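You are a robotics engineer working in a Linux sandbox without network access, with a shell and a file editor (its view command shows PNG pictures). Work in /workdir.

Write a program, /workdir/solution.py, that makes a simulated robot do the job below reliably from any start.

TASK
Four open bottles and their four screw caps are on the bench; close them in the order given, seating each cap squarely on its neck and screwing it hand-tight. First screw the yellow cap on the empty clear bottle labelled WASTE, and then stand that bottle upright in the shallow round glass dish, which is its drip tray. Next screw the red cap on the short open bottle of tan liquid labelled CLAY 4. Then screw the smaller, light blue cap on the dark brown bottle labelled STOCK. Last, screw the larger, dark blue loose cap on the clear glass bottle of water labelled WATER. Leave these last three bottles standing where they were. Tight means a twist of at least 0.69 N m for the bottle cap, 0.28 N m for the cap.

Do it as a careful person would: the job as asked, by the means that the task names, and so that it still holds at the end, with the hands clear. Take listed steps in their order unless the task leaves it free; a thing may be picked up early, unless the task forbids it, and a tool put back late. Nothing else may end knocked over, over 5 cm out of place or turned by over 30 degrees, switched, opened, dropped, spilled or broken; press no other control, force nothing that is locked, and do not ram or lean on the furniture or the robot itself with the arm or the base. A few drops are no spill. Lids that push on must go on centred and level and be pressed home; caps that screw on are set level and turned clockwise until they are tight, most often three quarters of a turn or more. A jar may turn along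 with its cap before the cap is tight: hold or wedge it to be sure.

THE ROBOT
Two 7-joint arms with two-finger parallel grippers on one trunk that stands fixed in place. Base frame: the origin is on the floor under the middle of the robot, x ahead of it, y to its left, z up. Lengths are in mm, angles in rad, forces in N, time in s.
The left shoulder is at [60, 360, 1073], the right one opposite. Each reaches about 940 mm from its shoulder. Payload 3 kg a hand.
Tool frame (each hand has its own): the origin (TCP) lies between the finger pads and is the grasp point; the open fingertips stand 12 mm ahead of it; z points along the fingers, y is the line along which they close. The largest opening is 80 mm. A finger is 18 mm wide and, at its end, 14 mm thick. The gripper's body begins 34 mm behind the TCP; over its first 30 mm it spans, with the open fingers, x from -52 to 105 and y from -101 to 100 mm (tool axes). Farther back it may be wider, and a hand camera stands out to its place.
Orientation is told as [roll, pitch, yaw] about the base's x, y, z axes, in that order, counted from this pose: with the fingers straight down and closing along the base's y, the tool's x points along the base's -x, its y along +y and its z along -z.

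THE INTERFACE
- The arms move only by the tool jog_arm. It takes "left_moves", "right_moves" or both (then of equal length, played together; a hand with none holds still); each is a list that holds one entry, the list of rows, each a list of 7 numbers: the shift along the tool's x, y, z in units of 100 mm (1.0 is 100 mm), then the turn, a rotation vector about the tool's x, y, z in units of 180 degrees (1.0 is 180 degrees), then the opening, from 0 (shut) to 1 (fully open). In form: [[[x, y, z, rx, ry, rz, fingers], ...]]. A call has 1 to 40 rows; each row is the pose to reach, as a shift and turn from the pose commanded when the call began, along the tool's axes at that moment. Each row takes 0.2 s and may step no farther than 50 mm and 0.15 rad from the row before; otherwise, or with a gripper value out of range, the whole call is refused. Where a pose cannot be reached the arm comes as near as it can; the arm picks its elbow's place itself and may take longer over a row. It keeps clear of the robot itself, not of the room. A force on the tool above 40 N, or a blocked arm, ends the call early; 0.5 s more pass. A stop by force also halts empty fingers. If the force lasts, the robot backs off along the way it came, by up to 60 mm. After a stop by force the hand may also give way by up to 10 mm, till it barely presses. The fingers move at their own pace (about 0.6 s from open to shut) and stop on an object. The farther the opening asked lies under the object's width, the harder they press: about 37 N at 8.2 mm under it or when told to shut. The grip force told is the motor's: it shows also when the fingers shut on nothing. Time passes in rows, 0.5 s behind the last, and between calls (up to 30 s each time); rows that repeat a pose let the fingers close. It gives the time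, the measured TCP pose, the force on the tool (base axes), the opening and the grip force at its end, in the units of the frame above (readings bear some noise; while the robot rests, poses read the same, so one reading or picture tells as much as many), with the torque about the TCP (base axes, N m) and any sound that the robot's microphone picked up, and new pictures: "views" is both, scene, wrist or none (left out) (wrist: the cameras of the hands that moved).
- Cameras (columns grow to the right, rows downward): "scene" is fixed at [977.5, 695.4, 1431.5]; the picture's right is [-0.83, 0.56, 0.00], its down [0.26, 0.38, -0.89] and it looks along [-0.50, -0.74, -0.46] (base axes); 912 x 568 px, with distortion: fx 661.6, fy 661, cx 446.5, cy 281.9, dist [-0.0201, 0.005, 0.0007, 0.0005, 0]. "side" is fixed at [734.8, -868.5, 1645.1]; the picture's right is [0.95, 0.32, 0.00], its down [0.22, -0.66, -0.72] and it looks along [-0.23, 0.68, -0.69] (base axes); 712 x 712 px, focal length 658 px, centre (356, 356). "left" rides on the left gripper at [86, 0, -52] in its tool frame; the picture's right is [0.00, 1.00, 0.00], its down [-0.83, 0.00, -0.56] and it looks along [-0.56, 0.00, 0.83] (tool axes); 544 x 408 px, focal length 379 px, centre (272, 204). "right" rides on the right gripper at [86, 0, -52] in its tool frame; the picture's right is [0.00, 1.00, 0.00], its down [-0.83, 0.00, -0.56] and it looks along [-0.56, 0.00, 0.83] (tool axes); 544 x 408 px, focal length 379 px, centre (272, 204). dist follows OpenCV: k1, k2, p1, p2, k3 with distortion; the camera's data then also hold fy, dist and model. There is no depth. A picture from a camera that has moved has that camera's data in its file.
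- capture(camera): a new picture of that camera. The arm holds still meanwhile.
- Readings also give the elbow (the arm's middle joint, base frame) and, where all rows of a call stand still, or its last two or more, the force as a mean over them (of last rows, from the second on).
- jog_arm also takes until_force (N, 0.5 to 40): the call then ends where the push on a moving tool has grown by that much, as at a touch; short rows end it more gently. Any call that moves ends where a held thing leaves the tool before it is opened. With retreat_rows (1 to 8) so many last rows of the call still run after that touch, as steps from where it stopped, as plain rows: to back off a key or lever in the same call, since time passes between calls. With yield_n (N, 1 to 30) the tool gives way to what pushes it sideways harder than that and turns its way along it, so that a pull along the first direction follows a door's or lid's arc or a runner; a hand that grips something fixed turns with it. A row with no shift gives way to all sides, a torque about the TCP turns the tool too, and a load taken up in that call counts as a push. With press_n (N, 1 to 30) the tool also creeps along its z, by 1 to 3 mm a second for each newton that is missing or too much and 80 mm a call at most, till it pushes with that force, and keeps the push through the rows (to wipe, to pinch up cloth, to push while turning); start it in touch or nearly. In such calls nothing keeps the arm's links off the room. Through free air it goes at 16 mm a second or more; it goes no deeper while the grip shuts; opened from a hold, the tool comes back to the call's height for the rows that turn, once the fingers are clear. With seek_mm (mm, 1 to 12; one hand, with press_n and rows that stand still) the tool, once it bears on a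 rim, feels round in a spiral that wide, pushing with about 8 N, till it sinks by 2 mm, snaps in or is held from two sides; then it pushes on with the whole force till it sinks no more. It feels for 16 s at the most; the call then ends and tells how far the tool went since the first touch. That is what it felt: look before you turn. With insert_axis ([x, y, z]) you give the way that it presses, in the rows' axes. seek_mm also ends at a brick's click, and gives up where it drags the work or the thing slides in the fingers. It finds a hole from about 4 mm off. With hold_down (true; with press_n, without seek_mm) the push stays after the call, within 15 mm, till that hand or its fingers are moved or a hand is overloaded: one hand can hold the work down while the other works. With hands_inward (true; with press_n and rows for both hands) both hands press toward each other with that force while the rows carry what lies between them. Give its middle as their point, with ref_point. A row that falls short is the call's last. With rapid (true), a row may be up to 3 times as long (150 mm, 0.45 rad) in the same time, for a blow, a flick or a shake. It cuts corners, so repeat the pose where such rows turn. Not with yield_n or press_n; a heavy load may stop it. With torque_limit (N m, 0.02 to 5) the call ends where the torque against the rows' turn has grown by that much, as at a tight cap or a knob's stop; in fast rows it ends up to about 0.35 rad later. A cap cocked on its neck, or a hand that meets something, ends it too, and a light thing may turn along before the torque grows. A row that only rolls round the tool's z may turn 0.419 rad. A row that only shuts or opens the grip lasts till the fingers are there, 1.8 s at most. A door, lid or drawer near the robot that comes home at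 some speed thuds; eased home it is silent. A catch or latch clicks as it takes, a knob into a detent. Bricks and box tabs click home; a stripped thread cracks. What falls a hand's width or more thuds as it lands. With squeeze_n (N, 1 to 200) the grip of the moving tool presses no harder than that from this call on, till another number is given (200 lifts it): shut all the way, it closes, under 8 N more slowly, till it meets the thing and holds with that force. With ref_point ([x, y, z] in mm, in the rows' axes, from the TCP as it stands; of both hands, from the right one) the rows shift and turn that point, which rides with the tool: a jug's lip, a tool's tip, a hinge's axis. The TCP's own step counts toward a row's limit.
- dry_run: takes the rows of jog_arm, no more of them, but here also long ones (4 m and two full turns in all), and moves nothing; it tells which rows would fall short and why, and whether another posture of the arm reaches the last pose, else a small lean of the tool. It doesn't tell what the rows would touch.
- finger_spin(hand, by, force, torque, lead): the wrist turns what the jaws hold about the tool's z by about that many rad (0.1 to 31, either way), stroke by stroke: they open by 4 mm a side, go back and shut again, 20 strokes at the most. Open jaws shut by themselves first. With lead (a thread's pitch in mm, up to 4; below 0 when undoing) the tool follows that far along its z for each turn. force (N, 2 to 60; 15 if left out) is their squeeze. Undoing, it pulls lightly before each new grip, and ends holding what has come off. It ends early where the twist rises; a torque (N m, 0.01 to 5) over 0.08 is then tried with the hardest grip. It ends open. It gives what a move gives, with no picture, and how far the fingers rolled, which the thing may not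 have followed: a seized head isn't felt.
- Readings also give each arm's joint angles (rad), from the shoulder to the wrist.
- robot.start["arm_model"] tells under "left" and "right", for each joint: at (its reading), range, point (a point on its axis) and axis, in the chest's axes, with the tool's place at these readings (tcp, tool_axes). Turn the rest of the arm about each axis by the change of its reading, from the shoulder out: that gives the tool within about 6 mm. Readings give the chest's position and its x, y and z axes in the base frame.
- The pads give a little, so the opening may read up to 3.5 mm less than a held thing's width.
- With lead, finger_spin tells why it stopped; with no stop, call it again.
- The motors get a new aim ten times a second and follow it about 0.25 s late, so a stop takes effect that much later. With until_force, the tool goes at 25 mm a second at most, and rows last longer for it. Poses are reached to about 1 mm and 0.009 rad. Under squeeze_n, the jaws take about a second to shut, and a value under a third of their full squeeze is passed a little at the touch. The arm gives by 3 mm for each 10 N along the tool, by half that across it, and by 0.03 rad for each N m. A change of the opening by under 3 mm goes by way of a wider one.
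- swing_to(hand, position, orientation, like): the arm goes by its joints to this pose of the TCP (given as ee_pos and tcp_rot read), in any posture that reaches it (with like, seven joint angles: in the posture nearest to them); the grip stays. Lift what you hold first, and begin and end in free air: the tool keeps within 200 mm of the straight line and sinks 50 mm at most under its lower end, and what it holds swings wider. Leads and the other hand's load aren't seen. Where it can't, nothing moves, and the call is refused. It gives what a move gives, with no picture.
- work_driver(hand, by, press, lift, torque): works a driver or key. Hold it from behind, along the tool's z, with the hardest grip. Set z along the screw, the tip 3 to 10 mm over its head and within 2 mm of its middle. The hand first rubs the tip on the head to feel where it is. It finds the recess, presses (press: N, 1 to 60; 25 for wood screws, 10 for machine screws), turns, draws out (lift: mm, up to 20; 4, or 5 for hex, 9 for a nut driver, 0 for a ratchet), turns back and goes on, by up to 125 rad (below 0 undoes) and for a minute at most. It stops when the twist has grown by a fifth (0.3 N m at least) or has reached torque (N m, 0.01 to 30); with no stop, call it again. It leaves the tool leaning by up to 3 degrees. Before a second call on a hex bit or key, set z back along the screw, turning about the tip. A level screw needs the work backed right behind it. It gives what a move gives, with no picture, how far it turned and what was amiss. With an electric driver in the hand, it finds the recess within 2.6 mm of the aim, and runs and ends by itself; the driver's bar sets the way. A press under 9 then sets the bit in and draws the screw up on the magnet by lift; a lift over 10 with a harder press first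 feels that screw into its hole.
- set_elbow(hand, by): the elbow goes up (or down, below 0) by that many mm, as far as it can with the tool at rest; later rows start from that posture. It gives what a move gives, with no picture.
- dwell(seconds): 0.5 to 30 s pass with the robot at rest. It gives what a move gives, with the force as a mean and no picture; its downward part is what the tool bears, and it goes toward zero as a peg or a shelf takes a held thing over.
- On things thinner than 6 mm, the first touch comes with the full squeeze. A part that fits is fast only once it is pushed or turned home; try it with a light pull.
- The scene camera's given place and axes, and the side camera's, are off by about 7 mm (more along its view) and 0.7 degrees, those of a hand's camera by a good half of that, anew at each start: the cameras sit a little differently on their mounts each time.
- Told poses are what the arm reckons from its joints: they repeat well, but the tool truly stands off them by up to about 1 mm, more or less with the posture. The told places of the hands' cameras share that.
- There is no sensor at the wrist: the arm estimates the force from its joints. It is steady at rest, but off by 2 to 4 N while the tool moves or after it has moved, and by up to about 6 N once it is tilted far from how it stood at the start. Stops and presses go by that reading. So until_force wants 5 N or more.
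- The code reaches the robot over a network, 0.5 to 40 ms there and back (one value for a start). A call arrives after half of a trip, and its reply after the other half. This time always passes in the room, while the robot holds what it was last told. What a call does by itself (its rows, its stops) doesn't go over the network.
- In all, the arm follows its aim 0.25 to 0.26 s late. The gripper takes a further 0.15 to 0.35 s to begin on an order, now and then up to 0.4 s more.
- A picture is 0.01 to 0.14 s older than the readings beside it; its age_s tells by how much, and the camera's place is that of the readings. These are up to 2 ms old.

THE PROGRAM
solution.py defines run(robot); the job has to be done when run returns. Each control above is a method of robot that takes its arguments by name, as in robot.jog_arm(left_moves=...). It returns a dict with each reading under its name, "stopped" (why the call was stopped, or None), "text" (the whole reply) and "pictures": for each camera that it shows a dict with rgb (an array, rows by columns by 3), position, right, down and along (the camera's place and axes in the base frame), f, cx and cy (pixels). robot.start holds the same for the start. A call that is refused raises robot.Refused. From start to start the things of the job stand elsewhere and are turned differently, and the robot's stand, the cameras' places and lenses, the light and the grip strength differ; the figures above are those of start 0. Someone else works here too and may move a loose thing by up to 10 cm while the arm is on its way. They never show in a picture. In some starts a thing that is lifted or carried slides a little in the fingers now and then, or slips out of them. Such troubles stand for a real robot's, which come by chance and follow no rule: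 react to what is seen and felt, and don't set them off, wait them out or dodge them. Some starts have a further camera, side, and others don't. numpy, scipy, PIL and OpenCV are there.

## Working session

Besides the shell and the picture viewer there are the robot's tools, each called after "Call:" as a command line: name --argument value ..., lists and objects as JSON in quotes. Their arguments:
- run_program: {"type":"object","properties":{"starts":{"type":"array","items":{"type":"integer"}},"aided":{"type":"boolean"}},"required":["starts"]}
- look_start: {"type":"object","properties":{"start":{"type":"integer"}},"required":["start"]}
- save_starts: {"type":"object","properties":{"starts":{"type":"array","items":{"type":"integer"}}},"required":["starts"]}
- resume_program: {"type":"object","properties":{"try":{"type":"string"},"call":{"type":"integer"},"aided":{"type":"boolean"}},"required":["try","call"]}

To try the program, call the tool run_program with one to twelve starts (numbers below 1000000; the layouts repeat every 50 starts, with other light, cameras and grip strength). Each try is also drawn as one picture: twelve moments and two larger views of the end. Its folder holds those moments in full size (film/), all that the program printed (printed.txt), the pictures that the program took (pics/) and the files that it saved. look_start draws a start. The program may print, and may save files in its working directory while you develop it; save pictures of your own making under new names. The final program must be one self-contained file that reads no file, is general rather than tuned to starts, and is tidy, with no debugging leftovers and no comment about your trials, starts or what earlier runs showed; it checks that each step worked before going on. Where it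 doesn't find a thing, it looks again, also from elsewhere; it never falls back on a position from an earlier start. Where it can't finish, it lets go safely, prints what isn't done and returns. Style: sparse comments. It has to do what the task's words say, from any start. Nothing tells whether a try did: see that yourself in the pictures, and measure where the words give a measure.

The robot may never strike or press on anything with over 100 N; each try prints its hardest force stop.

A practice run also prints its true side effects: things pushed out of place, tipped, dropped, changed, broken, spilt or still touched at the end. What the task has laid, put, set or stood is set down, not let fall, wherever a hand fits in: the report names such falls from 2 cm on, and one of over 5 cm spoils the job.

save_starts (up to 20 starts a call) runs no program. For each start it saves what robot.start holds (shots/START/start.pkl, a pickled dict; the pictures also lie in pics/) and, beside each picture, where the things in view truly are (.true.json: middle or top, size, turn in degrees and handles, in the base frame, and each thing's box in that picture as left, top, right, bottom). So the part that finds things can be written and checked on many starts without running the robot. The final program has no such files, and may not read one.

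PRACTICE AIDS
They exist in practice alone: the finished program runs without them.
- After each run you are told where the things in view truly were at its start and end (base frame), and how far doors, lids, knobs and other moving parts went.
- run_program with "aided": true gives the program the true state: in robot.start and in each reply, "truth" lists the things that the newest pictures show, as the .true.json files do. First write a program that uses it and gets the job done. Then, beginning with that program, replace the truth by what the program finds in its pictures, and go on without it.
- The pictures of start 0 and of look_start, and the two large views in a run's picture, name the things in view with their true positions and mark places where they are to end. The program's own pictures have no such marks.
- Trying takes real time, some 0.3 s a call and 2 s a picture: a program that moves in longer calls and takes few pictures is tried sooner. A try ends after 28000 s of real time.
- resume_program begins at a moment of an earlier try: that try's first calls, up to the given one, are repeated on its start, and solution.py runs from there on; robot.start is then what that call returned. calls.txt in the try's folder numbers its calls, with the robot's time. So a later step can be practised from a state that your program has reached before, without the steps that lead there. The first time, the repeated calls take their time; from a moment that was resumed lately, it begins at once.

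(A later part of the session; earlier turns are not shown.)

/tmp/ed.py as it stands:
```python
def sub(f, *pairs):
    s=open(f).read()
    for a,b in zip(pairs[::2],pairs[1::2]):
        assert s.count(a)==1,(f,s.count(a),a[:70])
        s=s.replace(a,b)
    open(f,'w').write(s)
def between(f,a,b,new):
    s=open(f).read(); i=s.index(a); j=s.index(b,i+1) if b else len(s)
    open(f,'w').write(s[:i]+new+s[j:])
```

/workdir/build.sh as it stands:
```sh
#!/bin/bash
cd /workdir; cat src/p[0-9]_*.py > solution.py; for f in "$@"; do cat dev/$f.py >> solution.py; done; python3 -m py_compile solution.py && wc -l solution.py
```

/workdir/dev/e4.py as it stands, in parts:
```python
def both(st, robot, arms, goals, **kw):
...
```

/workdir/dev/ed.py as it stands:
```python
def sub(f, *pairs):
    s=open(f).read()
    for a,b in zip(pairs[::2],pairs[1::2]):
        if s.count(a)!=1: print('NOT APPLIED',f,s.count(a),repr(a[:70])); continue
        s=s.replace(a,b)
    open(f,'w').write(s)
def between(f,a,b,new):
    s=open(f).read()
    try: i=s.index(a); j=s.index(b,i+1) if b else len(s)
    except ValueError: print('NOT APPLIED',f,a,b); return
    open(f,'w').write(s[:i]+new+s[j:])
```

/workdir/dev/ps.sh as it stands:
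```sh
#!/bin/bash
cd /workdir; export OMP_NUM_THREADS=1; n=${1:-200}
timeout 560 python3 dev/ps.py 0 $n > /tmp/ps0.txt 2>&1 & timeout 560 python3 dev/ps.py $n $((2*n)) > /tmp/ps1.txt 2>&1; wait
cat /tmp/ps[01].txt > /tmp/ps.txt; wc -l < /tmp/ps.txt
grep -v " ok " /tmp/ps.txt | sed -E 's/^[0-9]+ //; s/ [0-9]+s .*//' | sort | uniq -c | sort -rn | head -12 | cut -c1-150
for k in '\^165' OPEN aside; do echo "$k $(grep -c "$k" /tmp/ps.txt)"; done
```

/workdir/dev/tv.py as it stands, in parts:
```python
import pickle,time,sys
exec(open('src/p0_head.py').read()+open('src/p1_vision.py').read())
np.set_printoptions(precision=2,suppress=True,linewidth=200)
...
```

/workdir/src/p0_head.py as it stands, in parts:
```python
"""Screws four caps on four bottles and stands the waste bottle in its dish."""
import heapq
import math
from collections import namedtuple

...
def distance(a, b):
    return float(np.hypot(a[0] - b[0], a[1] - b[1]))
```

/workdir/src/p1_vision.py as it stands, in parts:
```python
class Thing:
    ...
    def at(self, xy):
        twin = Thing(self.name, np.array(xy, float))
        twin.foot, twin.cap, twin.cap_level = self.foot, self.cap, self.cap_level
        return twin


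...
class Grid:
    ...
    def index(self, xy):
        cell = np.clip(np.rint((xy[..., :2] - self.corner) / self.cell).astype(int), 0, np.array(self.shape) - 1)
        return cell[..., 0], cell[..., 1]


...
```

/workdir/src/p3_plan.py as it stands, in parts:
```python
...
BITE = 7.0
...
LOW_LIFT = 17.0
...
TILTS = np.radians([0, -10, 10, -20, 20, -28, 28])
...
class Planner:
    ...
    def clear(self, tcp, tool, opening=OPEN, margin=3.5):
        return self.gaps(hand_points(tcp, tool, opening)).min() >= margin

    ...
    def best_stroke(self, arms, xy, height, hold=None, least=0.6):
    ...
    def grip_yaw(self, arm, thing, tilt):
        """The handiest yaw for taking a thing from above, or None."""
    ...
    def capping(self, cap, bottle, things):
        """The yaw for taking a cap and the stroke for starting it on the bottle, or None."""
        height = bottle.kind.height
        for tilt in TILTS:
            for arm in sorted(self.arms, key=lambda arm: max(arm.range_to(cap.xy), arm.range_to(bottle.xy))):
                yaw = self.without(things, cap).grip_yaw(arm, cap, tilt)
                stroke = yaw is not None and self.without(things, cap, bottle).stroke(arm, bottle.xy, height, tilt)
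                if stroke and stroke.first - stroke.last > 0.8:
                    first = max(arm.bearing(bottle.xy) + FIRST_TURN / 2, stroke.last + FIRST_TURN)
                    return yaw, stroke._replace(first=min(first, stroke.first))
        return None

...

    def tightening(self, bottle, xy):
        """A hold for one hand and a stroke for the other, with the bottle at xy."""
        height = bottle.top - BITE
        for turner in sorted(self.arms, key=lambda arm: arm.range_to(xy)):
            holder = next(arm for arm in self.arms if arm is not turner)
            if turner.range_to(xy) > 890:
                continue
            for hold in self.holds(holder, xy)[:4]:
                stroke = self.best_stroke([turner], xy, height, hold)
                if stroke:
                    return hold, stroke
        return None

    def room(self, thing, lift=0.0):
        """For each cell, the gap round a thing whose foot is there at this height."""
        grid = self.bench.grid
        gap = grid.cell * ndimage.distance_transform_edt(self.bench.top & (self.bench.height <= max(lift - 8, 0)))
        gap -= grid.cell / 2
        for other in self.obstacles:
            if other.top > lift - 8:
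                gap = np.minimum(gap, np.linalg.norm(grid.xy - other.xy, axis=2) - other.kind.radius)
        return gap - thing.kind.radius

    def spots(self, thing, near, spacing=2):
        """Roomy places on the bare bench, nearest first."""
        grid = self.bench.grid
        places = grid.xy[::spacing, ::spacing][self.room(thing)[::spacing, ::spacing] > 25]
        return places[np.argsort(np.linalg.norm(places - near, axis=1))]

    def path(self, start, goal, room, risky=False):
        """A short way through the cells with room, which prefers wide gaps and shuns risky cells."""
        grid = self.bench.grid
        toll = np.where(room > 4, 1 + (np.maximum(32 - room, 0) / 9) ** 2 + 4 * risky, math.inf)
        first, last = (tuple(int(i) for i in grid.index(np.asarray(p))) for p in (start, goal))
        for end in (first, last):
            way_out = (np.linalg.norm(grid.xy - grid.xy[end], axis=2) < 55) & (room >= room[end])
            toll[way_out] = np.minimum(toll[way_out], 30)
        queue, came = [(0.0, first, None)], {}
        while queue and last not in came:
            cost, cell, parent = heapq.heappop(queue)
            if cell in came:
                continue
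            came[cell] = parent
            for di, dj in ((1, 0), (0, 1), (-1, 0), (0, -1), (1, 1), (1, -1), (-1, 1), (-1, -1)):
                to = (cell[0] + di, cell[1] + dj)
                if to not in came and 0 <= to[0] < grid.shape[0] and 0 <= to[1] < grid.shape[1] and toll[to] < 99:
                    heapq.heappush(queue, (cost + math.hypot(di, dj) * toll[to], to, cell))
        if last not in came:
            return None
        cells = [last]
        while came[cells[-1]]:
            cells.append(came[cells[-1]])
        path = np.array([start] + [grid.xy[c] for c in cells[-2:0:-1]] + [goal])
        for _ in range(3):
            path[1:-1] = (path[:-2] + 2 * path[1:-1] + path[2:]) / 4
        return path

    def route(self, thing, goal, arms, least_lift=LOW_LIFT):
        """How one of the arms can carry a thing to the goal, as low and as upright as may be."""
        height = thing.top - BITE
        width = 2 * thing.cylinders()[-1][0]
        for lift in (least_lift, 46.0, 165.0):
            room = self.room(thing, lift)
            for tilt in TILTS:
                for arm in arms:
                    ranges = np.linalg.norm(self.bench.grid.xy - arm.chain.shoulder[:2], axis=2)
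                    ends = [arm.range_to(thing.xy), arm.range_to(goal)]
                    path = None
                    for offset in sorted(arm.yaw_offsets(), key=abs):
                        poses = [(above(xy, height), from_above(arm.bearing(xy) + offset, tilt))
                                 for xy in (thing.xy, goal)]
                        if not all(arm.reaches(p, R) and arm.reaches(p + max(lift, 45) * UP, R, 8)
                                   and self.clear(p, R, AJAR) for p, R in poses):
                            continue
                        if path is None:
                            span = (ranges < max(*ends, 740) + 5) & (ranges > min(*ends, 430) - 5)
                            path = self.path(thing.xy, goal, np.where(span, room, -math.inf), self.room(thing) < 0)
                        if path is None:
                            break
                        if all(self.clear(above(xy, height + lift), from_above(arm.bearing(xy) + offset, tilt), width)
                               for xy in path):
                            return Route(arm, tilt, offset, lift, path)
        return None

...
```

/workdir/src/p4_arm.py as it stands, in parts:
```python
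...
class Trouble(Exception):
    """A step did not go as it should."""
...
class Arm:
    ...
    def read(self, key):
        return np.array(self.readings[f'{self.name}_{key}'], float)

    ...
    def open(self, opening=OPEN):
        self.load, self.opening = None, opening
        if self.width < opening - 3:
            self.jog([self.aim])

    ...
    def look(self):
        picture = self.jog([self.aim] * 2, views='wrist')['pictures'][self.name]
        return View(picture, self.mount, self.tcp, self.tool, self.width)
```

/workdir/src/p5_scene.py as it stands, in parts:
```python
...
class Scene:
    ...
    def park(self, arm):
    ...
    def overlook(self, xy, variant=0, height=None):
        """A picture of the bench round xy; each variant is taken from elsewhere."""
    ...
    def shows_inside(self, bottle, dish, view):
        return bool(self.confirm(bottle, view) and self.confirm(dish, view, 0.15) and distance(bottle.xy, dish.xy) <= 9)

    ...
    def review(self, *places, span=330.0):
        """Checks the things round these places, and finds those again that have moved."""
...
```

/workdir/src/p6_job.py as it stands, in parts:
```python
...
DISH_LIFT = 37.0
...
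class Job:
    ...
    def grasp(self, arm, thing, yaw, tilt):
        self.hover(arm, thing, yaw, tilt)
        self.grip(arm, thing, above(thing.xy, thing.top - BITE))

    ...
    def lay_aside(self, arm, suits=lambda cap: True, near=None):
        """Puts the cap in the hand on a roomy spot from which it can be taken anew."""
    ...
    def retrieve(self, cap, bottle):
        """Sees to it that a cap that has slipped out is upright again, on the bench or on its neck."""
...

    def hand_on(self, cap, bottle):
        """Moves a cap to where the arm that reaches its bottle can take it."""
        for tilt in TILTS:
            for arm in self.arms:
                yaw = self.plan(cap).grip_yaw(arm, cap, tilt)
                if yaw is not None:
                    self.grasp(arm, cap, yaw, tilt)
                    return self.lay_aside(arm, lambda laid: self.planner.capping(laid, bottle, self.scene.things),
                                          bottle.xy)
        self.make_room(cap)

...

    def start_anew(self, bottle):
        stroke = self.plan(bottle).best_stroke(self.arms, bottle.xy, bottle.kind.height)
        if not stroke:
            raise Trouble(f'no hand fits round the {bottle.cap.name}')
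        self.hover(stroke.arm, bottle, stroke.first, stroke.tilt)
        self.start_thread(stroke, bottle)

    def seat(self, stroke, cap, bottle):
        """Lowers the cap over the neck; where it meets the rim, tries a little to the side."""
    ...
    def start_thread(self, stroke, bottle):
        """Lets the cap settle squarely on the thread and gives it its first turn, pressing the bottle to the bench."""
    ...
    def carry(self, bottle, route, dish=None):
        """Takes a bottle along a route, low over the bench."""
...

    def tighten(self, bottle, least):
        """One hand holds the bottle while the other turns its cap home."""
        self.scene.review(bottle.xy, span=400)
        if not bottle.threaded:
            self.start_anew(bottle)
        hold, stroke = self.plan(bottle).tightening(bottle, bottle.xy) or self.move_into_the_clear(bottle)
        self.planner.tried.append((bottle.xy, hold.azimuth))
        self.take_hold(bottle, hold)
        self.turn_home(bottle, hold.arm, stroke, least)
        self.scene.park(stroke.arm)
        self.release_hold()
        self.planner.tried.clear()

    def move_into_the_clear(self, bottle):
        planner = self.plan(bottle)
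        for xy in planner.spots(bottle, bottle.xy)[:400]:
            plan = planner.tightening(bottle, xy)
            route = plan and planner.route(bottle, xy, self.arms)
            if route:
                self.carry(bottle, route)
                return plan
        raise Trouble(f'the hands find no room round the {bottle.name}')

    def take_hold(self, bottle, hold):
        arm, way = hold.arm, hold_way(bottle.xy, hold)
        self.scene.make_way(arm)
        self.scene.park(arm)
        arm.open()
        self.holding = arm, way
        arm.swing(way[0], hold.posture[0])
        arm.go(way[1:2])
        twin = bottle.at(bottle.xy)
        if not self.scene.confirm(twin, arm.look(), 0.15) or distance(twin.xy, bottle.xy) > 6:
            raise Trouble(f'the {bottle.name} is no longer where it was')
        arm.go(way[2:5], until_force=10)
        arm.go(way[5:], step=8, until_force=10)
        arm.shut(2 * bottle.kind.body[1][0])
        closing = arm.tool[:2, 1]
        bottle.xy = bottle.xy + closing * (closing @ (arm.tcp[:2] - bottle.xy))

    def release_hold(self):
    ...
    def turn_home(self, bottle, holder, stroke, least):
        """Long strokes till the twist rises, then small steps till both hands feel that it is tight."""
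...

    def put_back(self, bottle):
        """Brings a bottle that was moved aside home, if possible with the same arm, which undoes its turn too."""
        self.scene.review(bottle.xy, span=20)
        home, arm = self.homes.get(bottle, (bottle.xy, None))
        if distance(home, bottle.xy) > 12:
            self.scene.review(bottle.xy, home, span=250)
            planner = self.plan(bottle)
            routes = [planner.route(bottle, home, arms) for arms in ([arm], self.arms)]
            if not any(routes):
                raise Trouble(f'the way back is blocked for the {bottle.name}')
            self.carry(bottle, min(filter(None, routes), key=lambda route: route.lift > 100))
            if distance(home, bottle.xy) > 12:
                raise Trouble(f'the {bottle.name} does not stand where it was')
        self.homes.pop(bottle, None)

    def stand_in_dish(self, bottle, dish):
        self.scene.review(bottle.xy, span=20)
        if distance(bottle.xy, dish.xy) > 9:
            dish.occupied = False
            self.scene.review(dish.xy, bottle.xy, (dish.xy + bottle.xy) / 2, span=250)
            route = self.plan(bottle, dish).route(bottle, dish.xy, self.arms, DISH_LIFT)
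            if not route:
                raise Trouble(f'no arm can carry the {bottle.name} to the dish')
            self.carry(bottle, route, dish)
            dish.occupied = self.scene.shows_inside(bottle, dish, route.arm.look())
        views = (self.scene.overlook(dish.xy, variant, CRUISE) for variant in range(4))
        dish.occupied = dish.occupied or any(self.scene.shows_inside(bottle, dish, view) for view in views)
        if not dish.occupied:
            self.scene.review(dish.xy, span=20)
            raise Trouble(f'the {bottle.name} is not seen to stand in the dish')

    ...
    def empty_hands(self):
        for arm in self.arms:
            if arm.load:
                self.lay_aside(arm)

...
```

```bash
cd /workdir && grep -v " ok " /tmp/ps.txt | sed -E 's/FAIL (.{14}).*: .* [0-9]+s /\1 /; s/\. +/ /g; s/\.\]/]/g; s/\[ +/[/g' | cut -c1-220; grep '\^165' /tmp/ps.txt | head -12 | cut -c1-140; echo; grep -h "\^165" /tmp/ps.txt | sed -E 's/.* (y-?[0-9]+) /y /; s/carry[0-9]+//g; s/T-?[0-9]+\/[0-9]+/T/g; s/([rld])-?[0-9]+/\1/g' | grep -oE "[yrld]( \^[0-9]+)?( T)? \^165" | sort | uniq -c; grep -h "= route" runs/01[469]_*/log.txt | grep -oE "lift [0-9.]+" | sort | uniq -c
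```

```text
11 put the dark b moved red cap y0 T0/100 carry599^37 r0 carry31^17 T-10/40 carry31^17 l-20 T-20/70 aside aside 014_start28 [50 -1] [619 42] [741 129] [753 -44] [780 -220] [640 -556]
97 put the light  y0 T0/100 carry544^37 r0 T-20/40 aside aside 014_start28 [50 -1] [586 -3] [732 123] [793 -93] [697 -144] [665 -541]
174 stand the WAST y0 T0/90 016_start56 [49 0] [691 133] [782 152] [723 -111] [670 -349] [647 -546]
258 stand the WAST y-20 carry108^17 T0/100 018_start128 [50 -1] [764 52] [787 140] [663 4] [616 -354] [638 -523]
277 stand the WAST y0 carry361^17 T0/90 014_start27 [-49 -0] [696 -50] [698 117] [635 15] [707 -164] [614 -368]
290 stand the WAST y0 carry245^17 T0/100 016_start25 [-0 1] [783 132] [689 110] [667 7] [738 -115] [703 -460]
330 put the red ca y0 T0/100 carry455^165 aside aside 018_start128 [50 -1] [619 -41] [792 145] [700 82] [671 -348] [606 -496]
371 tighten the ye aside y-20 019_start128 [50 -1] [775 -71] [788 116] [656 45] [701 -124] [691 -521]
372 tighten the ye y0 018_start67 [1 51] [732 5] [761 99] [639 109] [653 -48] [666 -363]
373 tighten the ye y-20 018_start66 [49 0] [739 -18] [746 143] [651 50] [659 -357] [650 -481]
376 stand the WAST moved CLAY 4 bottle y0 carry13^17 T0/90 016_start56 [49 0] [670 137] [784 51] [660 40] [758 -122] [697 -558]
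2 ok 2s moved light blue cap y-20 carry114^17 T0/110 carry439^165 r0 carry32^17 T10/100 carry32^17 l0 T0/110 d-10 carry29^17 T0/100 carry29^
4 ok 1s moved dish y0 T0/100 carry338^165 r0 carry14^17 T10/50 carry14^17 l0 T0/100 d0 carry69^17 T0/100 carry69^17
6 ok 1s y0 carry13^17 T0/90 carry452^165 r0 T10/50 l0 carry16^17 T-10/40 carry16^17 d0 T0/110
10 ok 1s y0 carry257^165 T0/110 carry168^37 r-10 carry315^165 T10/80 carry315^165 l0 T0/100 d0 carry81^17 T0/110 carry81^17
19 ok 2s y0 T0/100 carry527^165 r0 carry33^17 T-10/90 carry33^17 l-10 T-10/90 d0 T0/100
22 ok 1s y0 carry183^165 T0/100 carry406^37 r-10 carry63^17 T20/50 carry63^17 l0 carry74^17 T0/100 carry74^17 d0 T0/60
23 ok 2s y-20 carry193^165 T0/90 carry684^165 r0 carry34^17 T-10/40 carry34^17 l0 T0/110 d0 carry29^17 T0/100 carry29^17
28 ok 2s y-10 carry184^165 T0/100 carry628^165 r0 carry100^17 T10/80 carry100^17 l-10 carry9^17 T-20/40 d0 T0/100
32 ok 1s aside y0 carry73^17 T0/100 carry362^165 r0 carry42^17 T10/90 carry42^17 l0 T0/110 d0 carry31^17 T0/110 carry31^17
35 ok 1s y0 T0/100 carry661^165 r0 carry15^17 T10/100 carry15^17 l0 T0/100 d0 carry18^17 T0/110 carry18^17
37 ok 5s y0 T0/90 carry591^165 r0 carry22^17 T10/50 carry22^17 l0 T0/100 d-10 T0/110
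40 ok 3s moved WASTE bottle y-20 carry112^17 T0/90 carry667^165 r-10 carry73^17 T10/70 carry73^17 l0 T0/100 d0 carry18^17 T0/100 carry18^17

      4 r ^165 T ^165
     40 y T ^165
      6 y ^165
      3 y ^165 T ^165
     14 y ^17 T ^165
      7 lift 165.0
    154 lift 17.0
      2 lift 32.0
     20 lift 37.0
      8 lift 46.0
```

```bash
cd /workdir && python3 - <<'E'
exec(open('dev/ed.py').read())
f='src/p3_plan.py'
sub(f,'''    def room(self, thing, lift=0.0):
        """For each cell, the gap round a thing whose foot is there at this height."""
        grid = self.bench.grid
        gap = grid.cell * ndimage.distance_transform_edt(self.bench.top & (self.bench.height <= max(lift - 8, 0)))
        gap -= grid.cell / 2
''','''    def room(self, thing, lift=0.0, overhang=False):
        """For each cell, the gap round a thing whose foot is there at this height."""
        grid, free = self.bench.grid, (self.bench.top | overhang) & (self.bench.height <= max(lift - 8, 0))
        gap = grid.cell * (ndimage.distance_transform_edt(free) - 0.5)
''','''    def path(self, start, goal, room, risky=False):
        """A short way through the cells with room, which prefers wide gaps and shuns risky cells."""''',
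'''    def path(self, start, goal, room, risk=0.0):
        """A short way through the cells with room, which prefers wide gaps and low risk."""''',"+ 4 * risky","+ risk",
"""        for lift in (least_lift, 46.0, 165.0):
            room = self.room(thing, lift)
""","""        risk = np.clip(-self.room(thing) / 6, 0, 6)
        for lift, overhang in ((least_lift, False), (46.0, False), (46.0, True), (165.0, False)):
            room = self.room(thing, lift, overhang)
""","min(*ends, 430)","min(*ends, 400)",", self.room(thing) < 0)",", risk)",
"""        height = bottle.kind.height
        for tilt in TILTS:
""","""        height = bottle.kind.height
        for least, tilt in itertools.product((0.8, 0.4), TILTS):
""","stroke.first - stroke.last > 0.8","stroke.first - stroke.last > least")
sub('src/p0_head.py',"import heapq\n","import heapq\nimport itertools\n")
f='src/p6_job.py'
between(f,"    def hand_on","    def start_anew",'''    def relocate(self, bottle, suits):
        """Carries a bottle to the nearest spot that suits; gives what `suits` made of that spot, or None."""
        for xy in self.plan(bottle).spots(bottle, bottle.xy)[:500]:
            found = suits(bottle.at(xy))
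            route = found and self.plan(bottle).route(bottle, xy, self.arms)
            if route:
                self.carry(bottle, route)
                return found
        return None

    def bring_together(self, cap, bottle):
        """Moves a cap or its bottle, so that one hand can reach both."""
        def capping(cap, bottle):
            return self.planner.capping(cap, bottle, self.scene.things)

        def stroke(placed):
            return self.plan(cap, bottle).best_stroke(self.arms, placed.xy, bottle.kind.height, least=0.9)

        if not stroke(bottle) and self.relocate(bottle, stroke):
            return
        for tilt, arm in itertools.product(TILTS, self.arms):
            yaw = self.plan(cap).grip_yaw(arm, cap, tilt)
            if yaw is not None:
                self.grasp(arm, cap, yaw, tilt)
                return self.lay_aside(arm, lambda laid: capping(laid, bottle), bottle.xy)
        self.make_room(cap)

    def make_room(self, thing):
        """Moves a bottle aside that keeps the hands from a thing."""
        bottles = [t for t in self.scene.things if t.kind.neck and 0 < distance(t.xy, thing.xy) < 145]
        for bottle in sorted(bottles, key=lambda bottle: distance(bottle.xy, thing.xy)):
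            if self.relocate(bottle, lambda placed: distance(placed.xy, thing.xy) > 165):
                return
        raise Trouble(f'no hand fits round the {thing.name}')

    def put_on(self, cap, bottle):
        """Sets a cap on its bottle and starts it on the thread."""
        self.scene.review(bottle.xy, cap.xy)
        self.empty_hands()
        if cap.astray:
            self.retrieve(cap, bottle)
        if bottle.cap:
            return self.start_anew(bottle)
        plan = self.planner.capping(cap, bottle, self.scene.things)
        if not plan:
            self.bring_together(cap, bottle)
            raise Trouble(f'no arm reaches both the {cap.name} and the {bottle.name}')
        yaw, stroke = plan
        self.grasp(stroke.arm, cap, yaw, stroke.tilt)
        self.seat(stroke, cap, bottle)
        self.start_thread(stroke, bottle)

''')
sub(f,'''        def capping(cap, bottle):
            return self.planner.capping(cap, bottle, self.scene.things)

''','',"lambda laid: capping(laid, bottle), bottle.xy)","lambda laid: self.planner.capping(laid, bottle, self.scene.things),\n                                      bottle.xy)")
between(f,"    def tighten","    def take_hold",'''    def tighten(self, bottle, least):
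        """One hand holds the bottle while the other turns its cap home."""
        def tightening(placed):
            return self.plan(bottle).tightening(bottle, placed.xy)

        self.scene.review(bottle.xy, span=400)
        if not bottle.threaded:
            self.start_anew(bottle)
        plan = tightening(bottle) or self.relocate(bottle, tightening)
        if not plan:
            self.make_room(bottle)
            raise Trouble(f'the hands find no room round the {bottle.name}')
        hold, stroke = plan
        self.planner.tried.append((bottle.xy, hold.azimuth))
        self.take_hold(bottle, hold)
        self.turn_home(bottle, hold.arm, stroke, least)
        self.scene.park(stroke.arm)
        self.release_hold()
        self.planner.tried.clear()

''')
between(f,"    def put_back","        views = (self.scene.overlook(dish",'''    def route_to(self, bottle, goal, arms, dish=None):
        """A route to the goal, with these arms if may be; where there is none, the bottle is set down on the way."""
        def direct(placed, arms=self.arms):
            planner = self.plan(bottle, dish) if dish else self.plan(bottle)
            return planner.route(placed, goal, arms, DISH_LIFT if dish else LOW_LIFT)

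        routes = filter(None, (direct(bottle, arms), direct(bottle)))
        route = min(routes, key=lambda route: route.lift > 100, default=None) or self.relocate(bottle, direct)
        if not route:
            raise Trouble(f'no arm can carry the {bottle.name} to its place')
        return route

    def put_back(self, bottle):
        """Brings a bottle that was moved aside home, if possible with the same arm, which undoes its turn too."""
        self.scene.review(bottle.xy, span=20)
        home, arm = self.homes.get(bottle, (bottle.xy, None))
        if distance(home, bottle.xy) > 12:
            self.scene.review(bottle.xy, home, span=250)
            self.carry(bottle, self.route_to(bottle, home, [arm]))
            if distance(home, bottle.xy) > 12:
                raise Trouble(f'the {bottle.name} does not stand where it was')
        self.homes.pop(bottle, None)

    def stand_in_dish(self, bottle, dish):
        self.scene.review(bottle.xy, span=20)
        if distance(bottle.xy, dish.xy) > 9:
            dish.occupied = False
            self.scene.review(dish.xy, bottle.xy, (dish.xy + bottle.xy) / 2, span=250)
            route = self.route_to(bottle, dish.xy, [], dish)
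            self.carry(bottle, route, dish)
            dish.occupied = self.scene.shows_inside(bottle, dish, route.arm.look())
''')
E
dev/ps.sh;  grep -v " ok " /tmp/ps.txt | sed -E 's/FAIL (.{14}).*: .* [0-9]+s /\1 /; s/\. +/ /g; s/\.\]/]/g; s/\[ +/[/g' | cut -c1-220 | head; grep -E '\^165|OPEN' /tmp/ps.txt | head -20 | cut -c1-170
```

```text
400
\^165 6
OPEN 6
aside 3
10 ok 2s y0 carry257^46 T0/110 carry168^37 r-10 carry315^165 T10/80 carry315^165 l0 T0/100 d0 carry81^17 T0/110 carry81^17
22 ok 1s y0 carry183^165 T0/100 carry406^37 r-10 carry63^17 T20/50 carry63^17 l0 carry74^17 T0/100 carry74^17 d0 T0/60
222 ok 2s y0 carry380^165 T0/100 carry209^37 r-10 carry456^165 T20/40 carry456^165 l0 T0/100 d0 carry32^17 T0/110 carry32^17
245 ok 2s y0 T0/90 carry551^46 r0 carry13^17 T-20/40 carry13^17 OPEN98^17 l0 T0/100 d0 carry60^17 T0/100 carry50^17
264 ok 2s moved dark blue cap y-10 carry219^17 T0/110 carry484^37 r0 T-20/40 l0 T0/100 OPEN62^17 d0 carry28^17 T-28/40 carry73^17
282 ok 5s y0 carry571^46 T0/100 carry108^37 r-10 carry633^165 T10/40 carry633^165 l-10 carry132^17 T0/100 carry132^17 d0 T0/100
332 ok 8s y0 T0/110 carry420^46 r0 carry27^17 T-10/40 carry27^17 l-20 carry24^17 T-10/80 carry24^17 OPEN117^17 d0 T0/110 carry117^17
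342 ok 3s y0 carry283^165 T0/110 carry116^37 r-10 carry436^165 T10/90 carry436^165 l0 T0/100 d0 carry42^17 T0/110 carry42^17
349 ok 1s y0 carry471^165 T0/100 carry110^37 r-10 carry486^46 T10/50 carry486^46 l0 carry30^17 T0/100 carry30^17 d0 carry68^17 T0/100 carry68^17
371 ok 5s aside y-20 OPEN211^17 carry129^17 T0/100 carry352^46 r-20 carry136^17 T10/100 carry136^17 l0 T0/100 d0 carry45^17 T0/100 carry179^17
372 ok 4s y0 OPEN121^17 carry33^17 T0/90 carry364^37 r0 carry142^17 T10/100 carry142^17 l0 T0/100 d0 T0/100 carry121^17
373 ok 8s y-20 OPEN64^17 carry12^17 T-10/40 carry478^46 r0 carry172^17 T-10/100 carry172^17 l0 T0/100 carry64^17 d0 carry73^17 T0/100 carry73^17
```

```bash
cd /workdir && grep ">> carry.*lift 165" runs/01[2-9]_*/log.txt | cut -c6-130; python3 - <<'E'
exec(open('dev/ed.py').read())
sub('src/p3_plan.py',"""        height = thing.top - BITE
        width = 2""","""        if self.room(thing, overhang=True)[self.bench.grid.index(goal)] < -7:
            return None
        height = thing.top - BITE
        width = 2""")
E
cat > dev/e10.py <<'E'


import random
_p0 = Job.put_on
def _p1(self, cap, bottle):
    if not getattr(bottle, 'shuffled', 0) and not bottle.cap:
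        bottle.shuffled = 1
        if bottle.name != 'WASTE bottle' and random.random() < 0.5:
            print('OPEN CARRY', _S['n'], bottle.name)
            self.scene.review(bottle.xy)
            self.relocate(bottle, lambda placed: distance(placed.xy, bottle.xy) > 90)
    return _p0(self, cap, bottle)
Job.put_on = _p1
E
./build.sh dbg e10
```

```text
014_start16/log.txt:124 t= 252.4 >> carry WASTE bottle@[665.41  91.91]^0.0 Route(right tilt -10 off -0 lift 165.0 [665.41  91
014_start18/log.txt:107 t= 217.8 >> carry WASTE bottle@[680.24 172.  ]^0.0 Route(right tilt -28 off -0 lift 165.0 [680.24 172
014_start5/log.txt:107 t= 212.3 >> carry WASTE bottle@[645.84 110.21]^0.0 Route(right tilt -10 off -0 lift 165.0 [645.84 110.
018_start65/log.txt:152 t= 307.6 >> carry WASTE bottle@[639.5  -10.17]^0.0 Route(right tilt -10 off -0 lift 165.0 [639.5  -10
018_start66/log.txt:126 t= 248.4 >> carry WASTE bottle@[662.67  91.12]^0.0 Route(right tilt -10 off -0 lift 165.0 [662.67  91
018_start68/log.txt:139 t= 247.7 >> carry WASTE bottle@[679.37 175.1 ]^0.0 Route(right tilt -28 off -0 lift 165.0 [679.37 175
018_start68/log.txt:156 t= 282.4 >> carry WASTE bottle@[674.32 181.96]^0.0 Route(right tilt -28 off -0 lift 165.0 [674.32 181
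018_start70/log.txt:116 t= 224.8 >> carry WASTE bottle@[587.39  87.41]^0.0 Route(right tilt 0 off -0 lift 165.0 [587.39  87.4
019_start116/log.txt:117 t= 246.9 >> carry WASTE bottle@[664.93  92.58]^0.0 Route(right tilt -10 off -0 lift 165.0 [664.93  9
019_start118/log.txt:112 t= 228.5 >> carry WASTE bottle@[678.38 173.28]^0.0 Route(right tilt -28 off -0 lift 165.0 [678.38 17
019_start118/log.txt:132 t= 263.7 >> carry WASTE bottle@[678.22 173.84]^0.0 Route(right tilt -28 off -0 lift 165.0 [678.22 17
019_start65/log.txt:119 t= 252.6 >> carry WASTE bottle@[635.41 -13.08]^0.0 Route(right tilt -10 off -0 lift 165.0 [635.41 -13
1963 solution.py
```

Call:
run_program --starts '[123,106,155,165,166,168,170,160,157,159]' --aided true

```text
start 123: the program ran to its end; ended at 938 s after 498 calls; force stops 0; side effects: none; picture: runs/020_start123/film.png
truly, at the start (base frame, mm): waste bottle middle [578.0, 77.0, 970.0], turned -92.0 degrees; petri dish middle [745.0, -558.0, 907.0], turned 4.0 degrees; sample bottle middle [751.0, 85.0, 957.0], turned -170.0 degrees; lab bottle middle [725.0, -76.0, 968.0], turned -159.0 degrees; water bottle middle [749.0, -218.0, 970.0], turned 66.0 degrees; bottle cap middle [620.0, -230.0, 913.0], turned -90.0 degrees; cap middle [620.0, -110.0, 913.0], turned -90.0 degrees; bottle cap middle [630.0, 230.0, 915.0], turned -90.0 degrees; long capillary tube middle [873.0, -396.0, 1072.0]; medium capillary tube middle [900.0, -279.0, 1072.0]; green capillary tube middle [884.0, -343.0, 1037.0]; gas manifold middle [872.0, -265.0, 994.0], turned -90.0 degrees; bottle cap middle [700.0, 310.0, 913.0], turned -90.0 degrees; vial head middle [897.0, -357.0, 995.0], turned -90.0 degrees; vial head middle [911.0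, -296.0, 1000.0], turned -90.0 degrees; vial head middle [887.0, -418.0, 995.0], turned -90.0 degrees
truly, at the end (base frame, mm): waste bottle middle [744.0, -558.0, 974.0], turned -160.0 degrees; petri dish middle [745.0, -558.0, 907.0], turned 4.0 degrees; sample bottle middle [751.0, 85.0, 957.0], turned -176.0 degrees; lab bottle middle [725.0, -76.0, 968.0], turned -168.0 degrees; water bottle middle [749.0, -218.0, 970.0], turned 60.0 degrees
truly, parts that move: centrifuge mains switch turns from -12 (shut) to 12 (open) degrees: -12 at the start, -12 to -12 on the way, -12 at the end; top drawer slides from 0 (shut) to 475 (open) mm: 0 at the start, 0 to 0 on the way, 0 at the end
OPEN CARRY 136 CLAY 4 bottle
OPEN CARRY 239 STOCK bottle
OPEN CARRY 358 WATER bottle
All four bottles are closed.
real 1162 s, cpu 19 s, calls 498, views 84

start 106: the program ran to its end; ended at 944 s after 478 calls; force stops 0; side effects: none; picture: runs/020_start106/film.png
truly, at the start (base frame, mm): waste bottle middle [642.0, 41.0, 970.0], turned 55.0 degrees; petri dish middle [731.0, -481.0, 907.0], turned -114.0 degrees; sample bottle middle [840.0, 135.0, 957.0], turned 77.0 degrees; lab bottle middle [750.0, -23.0, 968.0], turned -22.0 degrees; water bottle middle [816.0, -144.0, 970.0], turned -86.0 degrees; bottle cap middle [680.0, 230.0, 915.0], turned -90.0 degrees; bottle cap middle [750.0, 310.0, 913.0], turned -90.0 degrees; bottle cap middle [670.0, -230.0, 913.0], turned -90.0 degrees; cap middle [670.0, -110.0, 913.0], turned -90.0 degrees
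truly, at the end (base frame, mm): waste bottle middle [731.0, -481.0, 974.0], turned -4.0 degrees; petri dish middle [731.0, -481.0, 907.0], turned -114.0 degrees; sample bottle middle [840.0, 135.0, 957.0], turned 60.0 degrees; lab bottle middle [745.0, -26.0, 968.0], turned -28.0 degrees; water bottle middle [814.0, -144.0, 970.0], turned -94.0 degrees
truly, parts that move: centrifuge mains switch turns from -12 (shut) to 12 (open) degrees: -12 at the start, -12 to -12 on the way, -12 at the end; centrifuge stop button slides from 0 (shut) to 3 (open) mm: -0 at the start, -0 to -0 on the way, -0 at the end; top drawer slides from 0 (shut) to 475 (open) mm: 0 at the start, 0 to 0 on the way, 0 at the end
All four bottles are closed.
real 1123 s, cpu 20 s, calls 478, views 74

start 155: the program ran to its end; ended at 857 s after 444 calls; force stops 0; side effects: none; picture: runs/020_start155/film.png
truly, at the start (base frame, mm): waste bottle middle [645.0, 111.0, 970.0], turned -162.0 degrees; petri dish middle [703.0, -551.0, 907.0], turned 54.0 degrees; sample bottle middle [766.0, 97.0, 957.0], turned 8.0 degrees; lab bottle middle [633.0, -24.0, 968.0], turned 110.0 degrees; water bottle middle [660.0, -364.0, 970.0], turned -148.0 degrees; bottle cap middle [630.0, 230.0, 915.0], turned -90.0 degrees; bottle cap middle [620.0, -230.0, 913.0], turned -90.0 degrees; bottle cap middle [700.0, 310.0, 913.0], turned -90.0 degrees; cap middle [620.0, -110.0, 913.0], turned -90.0 degrees; green capillary tube middle [884.0, -343.0, 1037.0]; medium capillary tube middle [900.0, -279.0, 1072.0]; gas manifold middle [872.0, -265.0, 994.0], turned -90.0 degrees; vial head middle [897.0, -357.0, 995.0], turned -90.0 degrees; vial head middle [887.0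, -418.0, 995.0], turned -90.0 degrees; vial head middle [911.0, -296.0, 1000.0], turned -90.0 degrees; glass vial middle [898.0, -357.0, 958.0], turned -90.0 degrees
truly, at the end (base frame, mm): waste bottle middle [703.0, -551.0, 974.0], turned 141.0 degrees; petri dish middle [703.0, -551.0, 907.0], turned 54.0 degrees; sample bottle middle [766.0, 97.0, 957.0], turned -4.0 degrees; lab bottle middle [633.0, -25.0, 968.0], turned 83.0 degrees; water bottle middle [661.0, -364.0, 970.0], turned -151.0 degrees
truly, parts that move: centrifuge mains switch turns from -12 (shut) to 12 (open) degrees: -12 at the start, -12 to -12 on the way, -12 at the end; top drawer slides from 0 (shut) to 475 (open) mm: 0 at the start, 0 to 0 on the way, 0 at the end
OPEN CARRY 220 STOCK bottle
All four bottles are closed.
real 1013 s, cpu 20 s, calls 443, views 82

start 165: the program ran to its end; ended at 932 s after 475 calls; force stops 0; side effects: none; picture: runs/020_start165/film.png
truly, at the start (base frame, mm): waste bottle middle [638.0, -11.0, 970.0], turned 104.0 degrees; petri dish middle [776.0, -589.0, 907.0], turned -19.0 degrees; sample bottle middle [750.0, 97.0, 957.0], turned 174.0 degrees; lab bottle middle [782.0, -128.0, 968.0], turned -11.0 degrees; water bottle middle [647.0, -402.0, 970.0], turned 136.0 degrees; bottle cap middle [670.0, -280.0, 913.0], turned -90.0 degrees; bottle cap middle [680.0, 180.0, 915.0], turned -90.0 degrees; cap middle [670.0, -160.0, 913.0], turned -90.0 degrees; bottle cap middle [750.0, 260.0, 913.0], turned -90.0 degrees; long capillary tube middle [923.0, -446.0, 1072.0]; green capillary tube middle [934.0, -393.0, 1037.0]; medium capillary tube middle [950.0, -329.0, 1072.0]; gas manifold middle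 [922.0, -315.0, 994.0], turned -90.0 degrees
truly, at the end (base frame, mm): waste bottle middle [776.0, -589.0, 974.0], turned 26.0 degrees; petri dish middle [776.0, -589.0, 907.0], turned -19.0 degrees; sample bottle middle [749.0, 94.0, 957.0], turned 163.0 degrees; lab bottle middle [780.0, -128.0, 968.0], turned -28.0 degrees; water bottle middle [646.0, -402.0, 970.0], turned 128.0 degrees
truly, parts that move: centrifuge mains switch turns from -12 (shut) to 12 (open) degrees: -12 at the start, -12 to -12 on the way, -12 at the end
!! 157 seat the red cap has slid in the fingers
OPEN CARRY 344 WATER bottle
All four bottles are closed.
real 1169 s, cpu 19 s, calls 475, views 75

start 166: the program ran to its end; ended at 980 s after 514 calls; force stops 0; side effects: none; picture: runs/020_start166/film.png
truly, at the start (base frame, mm): waste bottle middle [664.0, 92.0, 970.0], turned -114.0 degrees; petri dish middle [765.0, -480.0, 907.0], turned 78.0 degrees; sample bottle middle [820.0, 150.0, 957.0], turned -90.0 degrees; lab bottle middle [803.0, 61.0, 968.0], turned -20.0 degrees; water bottle middle [661.0, -28.0, 970.0], turned -11.0 degrees; bottle cap middle [680.0, 230.0, 915.0], turned -90.0 degrees; bottle cap middle [750.0, 310.0, 913.0], turned -90.0 degrees; bottle cap middle [670.0, -230.0, 913.0], turned -90.0 degrees; cap middle [670.0, -110.0, 913.0], turned -90.0 degrees; centrifuge mains switch middle [846.0, 535.0, 941.0], turned to -12.0 degrees (shut -12.0, open 12.0); centrifuge stop button middle [848.0, 572.0, 942.0], slid to -0.0 (shut 0.0, open 3.0)
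truly, at the end (base frame, mm): waste bottle middle [764.0, -479.0, 974.0], turned 170.0 degrees; petri dish middle [765.0, -480.0, 907.0], turned 78.0 degrees; sample bottle middle [820.0, 150.0, 957.0], turned -126.0 degrees; lab bottle middle [803.0, 60.0, 968.0], turned -45.0 degrees; water bottle middle [659.0, -29.0, 970.0], turned -20.0 degrees
truly, parts that move: centrifuge mains switch turns from -12 (shut) to 12 (open) degrees: -12 at the start, -12 to -12 on the way, -12 at the end; centrifuge stop button slides from 0 (shut) to 3 (open) mm: -0 at the start, -0 to -0 on the way, -0 at the end; top drawer slides from 0 (shut) to 475 (open) mm: 0 at the start, 0 to 0 on the way, 0 at the end
OPEN CARRY 256 STOCK bottle
All four bottles are closed.
real 1276 s, cpu 19 s, calls 514, views 79

start 168: the program ran to its end; ended at 895 s after 494 calls; force stops 0; side effects: none; picture: runs/020_start168/film.png
truly, at the start (base frame, mm): waste bottle middle [678.0, 174.0, 970.0], turned -145.0 degrees; petri dish middle [761.0, -115.0, 907.0], turned -2.0 degrees; sample bottle middle [777.0, 171.0, 957.0], turned 11.0 degrees; lab bottle middle [791.0, 37.0, 968.0], turned 162.0 degrees; water bottle middle [643.0, 24.0, 970.0], turned -5.0 degrees; bottle cap middle [620.0, -180.0, 913.0], turned -90.0 degrees; cap middle [620.0, -60.0, 913.0], turned -90.0 degrees; medium capillary tube middle [900.0, -230.0, 1072.0]; long capillary tube middle [873.0, -346.0, 1072.0]; green capillary tube middle [884.0, -293.0, 1037.0]; gas manifold middle [871.0, -215.0, 994.0], turned -90.0 degrees; bottle cap middle [630.0, 280.0, 915.0], turned -90.0 degrees; vial head middle [911.0, -247.0, 1000.0], turned -90.0 degrees; vial head middle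 [897.0, -307.0, 995.0], turned -90.0 degrees; vial head middle [919.0, -183.0, 998.0], turned -90.0 degrees; bottle cap middle [700.0, 360.0, 913.0], turned -90.0 degrees
truly, at the end (base frame, mm): waste bottle middle [760.0, -115.0, 974.0], turned -177.0 degrees; petri dish middle [761.0, -115.0, 907.0], turned -2.0 degrees; sample bottle middle [779.0, 174.0, 957.0], turned 6.0 degrees; lab bottle middle [790.0, 36.0, 968.0], turned 145.0 degrees; water bottle middle [643.0, 24.0, 970.0], turned -10.0 degrees
truly, parts that move: centrifuge mains switch turns from -12 (shut) to 12 (open) degrees: -12 at the start, -12 to -12 on the way, -12 at the end; top drawer slides from 0 (shut) to 475 (open) mm: 0 at the start, 0 to 0 on the way, 0 at the end
OPEN CARRY 378 WATER bottle
All four bottles are closed.
real 1127 s, cpu 20 s, calls 494, views 78

start 170: the program ran to its end; ended at 808 s after 400 calls; force stops 0; side effects: none; picture: runs/020_start170/film.png
truly, at the start (base frame, mm): waste bottle middle [585.0, 84.0, 970.0], turned -18.0 degrees; petri dish middle [714.0, -465.0, 907.0], turned 146.0 degrees; sample bottle middle [753.0, 137.0, 957.0], turned 58.0 degrees; lab bottle middle [783.0, -31.0, 968.0], turned -177.0 degrees; water bottle middle [637.0, -337.0, 970.0], turned 114.0 degrees; bottle cap middle [630.0, 230.0, 915.0], turned -90.0 degrees; bottle cap middle [700.0, 310.0, 913.0], turned -90.0 degrees; bottle cap middle [620.0, -230.0, 913.0], turned -90.0 degrees; cap middle [620.0, -110.0, 913.0], turned -90.0 degrees; tube cap middle [939.0, 270.0, 966.0], turned -90.0 degrees; tube cap middle [939.0, 310.0, 966.0], turned -90.0 degrees; tube cap middle [939.0, 350.0, 966.0], turned -90.0 degrees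; sample tube middle [939.0, 270.0, 936.0], turned -90.0 degrees; sample tube middle [939.0, 310.0, 936.0], turned -90.0 degrees; tube cap middle [939.0, 390.0, 966.0], turned -90.0 degrees
truly, at the end (base frame, mm): waste bottle middle [713.0, -466.0, 974.0], turned -71.0 degrees; petri dish middle [714.0, -465.0, 907.0], turned 146.0 degrees; sample bottle middle [753.0, 137.0, 957.0], turned 53.0 degrees; lab bottle middle [727.0, -40.0, 968.0], turned 169.0 degrees; water bottle middle [636.0, -339.0, 970.0], turned 112.0 degrees
truly, parts that move: centrifuge mains switch turns from -12 (shut) to 12 (open) degrees: -12 at the start, -12 to -12 on the way, -12 at the end; centrifuge lid turns from 0 (shut) to 100 (open) degrees: -0 at the start, -0 to -0 on the way, -0 at the end; top drawer slides from 0 (shut) to 475 (open) mm: 0 at the start, 0 to 0 on the way, 0 at the end
OPEN CARRY 135 CLAY 4 bottle
All four bottles are closed.
real 939 s, cpu 16 s, calls 400, views 66

start 160: the program ran to its end; ended at 824 s after 417 calls; force stops 0; side effects: none; picture: runs/020_start160/film.png
truly, at the start (base frame, mm): waste bottle middle [343.0, 461.0, 970.0], turned 88.0 degrees; petri dish middle [673.0, 136.0, 907.0], turned -32.0 degrees; sample bottle middle [393.0, 632.0, 957.0], turned 52.0 degrees; lab bottle middle [522.0, 515.0, 968.0], turned -51.0 degrees; water bottle middle [590.0, 323.0, 970.0], turned -135.0 degrees; cap middle [445.0, 361.0, 913.0], turned -45.0 degrees; bottle cap middle [530.0, 276.0, 913.0], turned -45.0 degrees; bottle cap middle [212.0, 608.0, 915.0], turned -45.0 degrees
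truly, at the end (base frame, mm): waste bottle middle [673.0, 136.0, 974.0], turned 42.0 degrees; petri dish middle [673.0, 136.0, 907.0], turned -32.0 degrees; sample bottle middle [394.0, 632.0, 957.0], turned 49.0 degrees; lab bottle middle [522.0, 515.0, 968.0], turned -56.0 degrees; water bottle middle [588.0, 326.0, 970.0], turned -143.0 degrees; bottle cap middle [394.0, 632.0, 1001.0], turned 93.0 degrees; tube cap middle [402.0, 855.0, 966.0], turned -45.0 degrees; tube stand middle [346.0, 884.0, 915.0], turned -45.0 degrees; cap middle [522.0, 515.0, 1029.0], turned -42.0 degrees
truly, parts that move: pressure knob turns from 0 (shut) to 270 (open) degrees: 135 at the start, 135 to 135 on the way, 135 at the end; centrifuge mains switch turns from -12 (shut) to 12 (open) degrees: -12 at the start, -12 to -12 on the way, -12 at the end; centrifuge lid turns from 0 (shut) to 100 (open) degrees: -0 at the start, -0 to -0 on the way, -0 at the end; centrifuge stop button slides from 0 (shut) to 3 (open) mm: -0 at the start, -0 to -0 on the way, -0 at the end; centrifuge start button slides from 0 (shut) to 3 (open) mm: -0 at the start, -0 to -0 on the way, -0 at the end
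All four bottles are closed.
real 1004 s, cpu 35 s, calls 417, views 81

start 157: the program ran to its end; ended at 889 s after 445 calls; force stops 0; side effects: none; picture: runs/020_start157/film.png
truly, at the start (base frame, mm): waste bottle middle [542.0, -36.0, 970.0], turned 178.0 degrees; petri dish middle [655.0, -507.0, 907.0], turned -177.0 degrees; sample bottle middle [632.0, 81.0, 957.0], turned -120.0 degrees; lab bottle middle [728.0, -6.0, 968.0], turned -88.0 degrees; water bottle middle [663.0, -144.0, 970.0], turned -29.0 degrees; long capillary tube middle [823.0, -446.0, 1072.0]; medium capillary tube middle [850.0, -330.0, 1072.0]; bottle cap middle [580.0, 180.0, 915.0], turned -90.0 degrees; green capillary tube middle [834.0, -393.0, 1037.0]; bottle cap middle [570.0, -280.0, 913.0], turned -90.0 degrees; gas manifold middle [821.0, -315.0, 994.0], turned -90.0 degrees; vial head middle [847.0, -407.0, 995.0], turned -90.0 degrees; bottle cap middle [650.0, 260.0, 913.0], turned -90.0 degrees; vial head middle [860.0, -347.0, 1000.0], turned -90.0 degrees; vial head middle [836.0, -468.0, 995.0], turned -90.0 degrees; vial head middle [869.0, -283.0, 998.0], turned -90.0 degrees
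truly, at the end (base frame, mm): waste bottle middle [655.0, -507.0, 974.0], turned 113.0 degrees; petri dish middle [655.0, -507.0, 907.0], turned -177.0 degrees; sample bottle middle [630.0, 79.0, 957.0], turned -142.0 degrees; lab bottle middle [728.0, -7.0, 968.0], turned -119.0 degrees; water bottle middle [662.0, -146.0, 970.0], turned -42.0 degrees; centrifuge mains switch middle [746.0, 485.0, 941.0], turned to -12.0 degrees (shut -12.0, open 12.0); centrifuge stop button middle [748.0, 522.0, 942.0], slid to -0.0 (shut 0.0, open 3.0); bottle cap middle [655.0, -507.0, 1034.0], turned -116.0 degrees; centrifuge start button middle [748.0, 550.0, 942.0], slid to -0.0 (shut 0.0, open 3.0)
truly, parts that move: centrifuge mains switch turns from -12 (shut) to 12 (open) degrees: -12 at the start, -12 to -12 on the way, -12 at the end; centrifuge stop button slides from 0 (shut) to 3 (open) mm: -0 at the start, -0 to -0 on the way, -0 at the end; centrifuge start button slides from 0 (shut) to 3 (open) mm: -0 at the start, -0 to -0 on the way, -0 at the end; centrifuge lid turns from 0 (shut) to 100 (open) degrees: -0 at the start, -0 to -0 on the way, -0 at the end; top drawer slides from 0 (shut) to 475 (open) mm: 0 at the start, 0 to 0 on the way, 0 at the end
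OPEN CARRY 133 CLAY 4 bottle
OPEN CARRY 245 STOCK bottle
All four bottles are closed.
real 1148 s, cpu 20 s, calls 445, views 79

start 159: the program ran to its end; ended at 786 s after 392 calls; force stops 0; side effects: none; picture: runs/020_start159/film.png
truly, at the start (base frame, mm): waste bottle middle [654.0, -19.0, 970.0], turned 142.0 degrees; petri dish middle [674.0, -568.0, 907.0], turned -172.0 degrees; sample bottle middle [643.0, 153.0, 957.0], turned -4.0 degrees; lab bottle middle [707.0, -134.0, 968.0], turned 157.0 degrees; water bottle middle [650.0, -321.0, 970.0], turned 150.0 degrees; bottle cap middle [570.0, -230.0, 913.0], turned -90.0 degrees; bottle cap middle [580.0, 230.0, 915.0], turned -90.0 degrees; long capillary tube middle [823.0, -396.0, 1072.0]; cap middle [570.0, -110.0, 913.0], turned -90.0 degrees; medium capillary tube middle [850.0, -279.0, 1072.0]; green capillary tube middle [834.0, -343.0, 1037.0]; gas manifold middle [822.0, -265.0, 994.0], turned -90.0 degrees; vial head middle [861.0, -296.0, 1000.0], turned -90.0 degrees; vial head middle [847.0, -357.0, 995.0], turned -90.0 degrees; bottle cap middle [650.0, 310.0, 913.0], turned -90.0 degrees; vial head middle [869.0, -233.0, 998.0], turned -90.0 degrees
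truly, at the end (base frame, mm): waste bottle middle [674.0, -569.0, 974.0], turned 78.0 degrees; petri dish middle [674.0, -568.0, 907.0], turned -172.0 degrees; sample bottle middle [650.0, 149.0, 957.0], turned -43.0 degrees; lab bottle middle [708.0, -134.0, 968.0], turned 154.0 degrees; water bottle middle [650.0, -318.0, 970.0], turned 143.0 degrees; bottle cap middle [650.0, 149.0, 1001.0], turned -68.0 degrees; centrifuge mains switch middle [746.0, 535.0, 941.0], turned to -12.0 degrees (shut -12.0, open 12.0)
truly, parts that move: centrifuge mains switch turns from -12 (shut) to 12 (open) degrees: -12 at the start, -12 to -12 on the way, -12 at the end; centrifuge stop button slides from 0 (shut) to 3 (open) mm: -0 at the start, -0 to -0 on the way, -0 at the end; centrifuge start button slides from 0 (shut) to 3 (open) mm: -0 at the start, -0 to -0 on the way, -0 at the end; top drawer slides from 0 (shut) to 475 (open) mm: 0 at the start, 0 to 0 on the way, 0 at the end
OPEN CARRY 138 CLAY 4 bottle
All four bottles are closed.
real 895 s, cpu 17 s, calls 392, views 67
```

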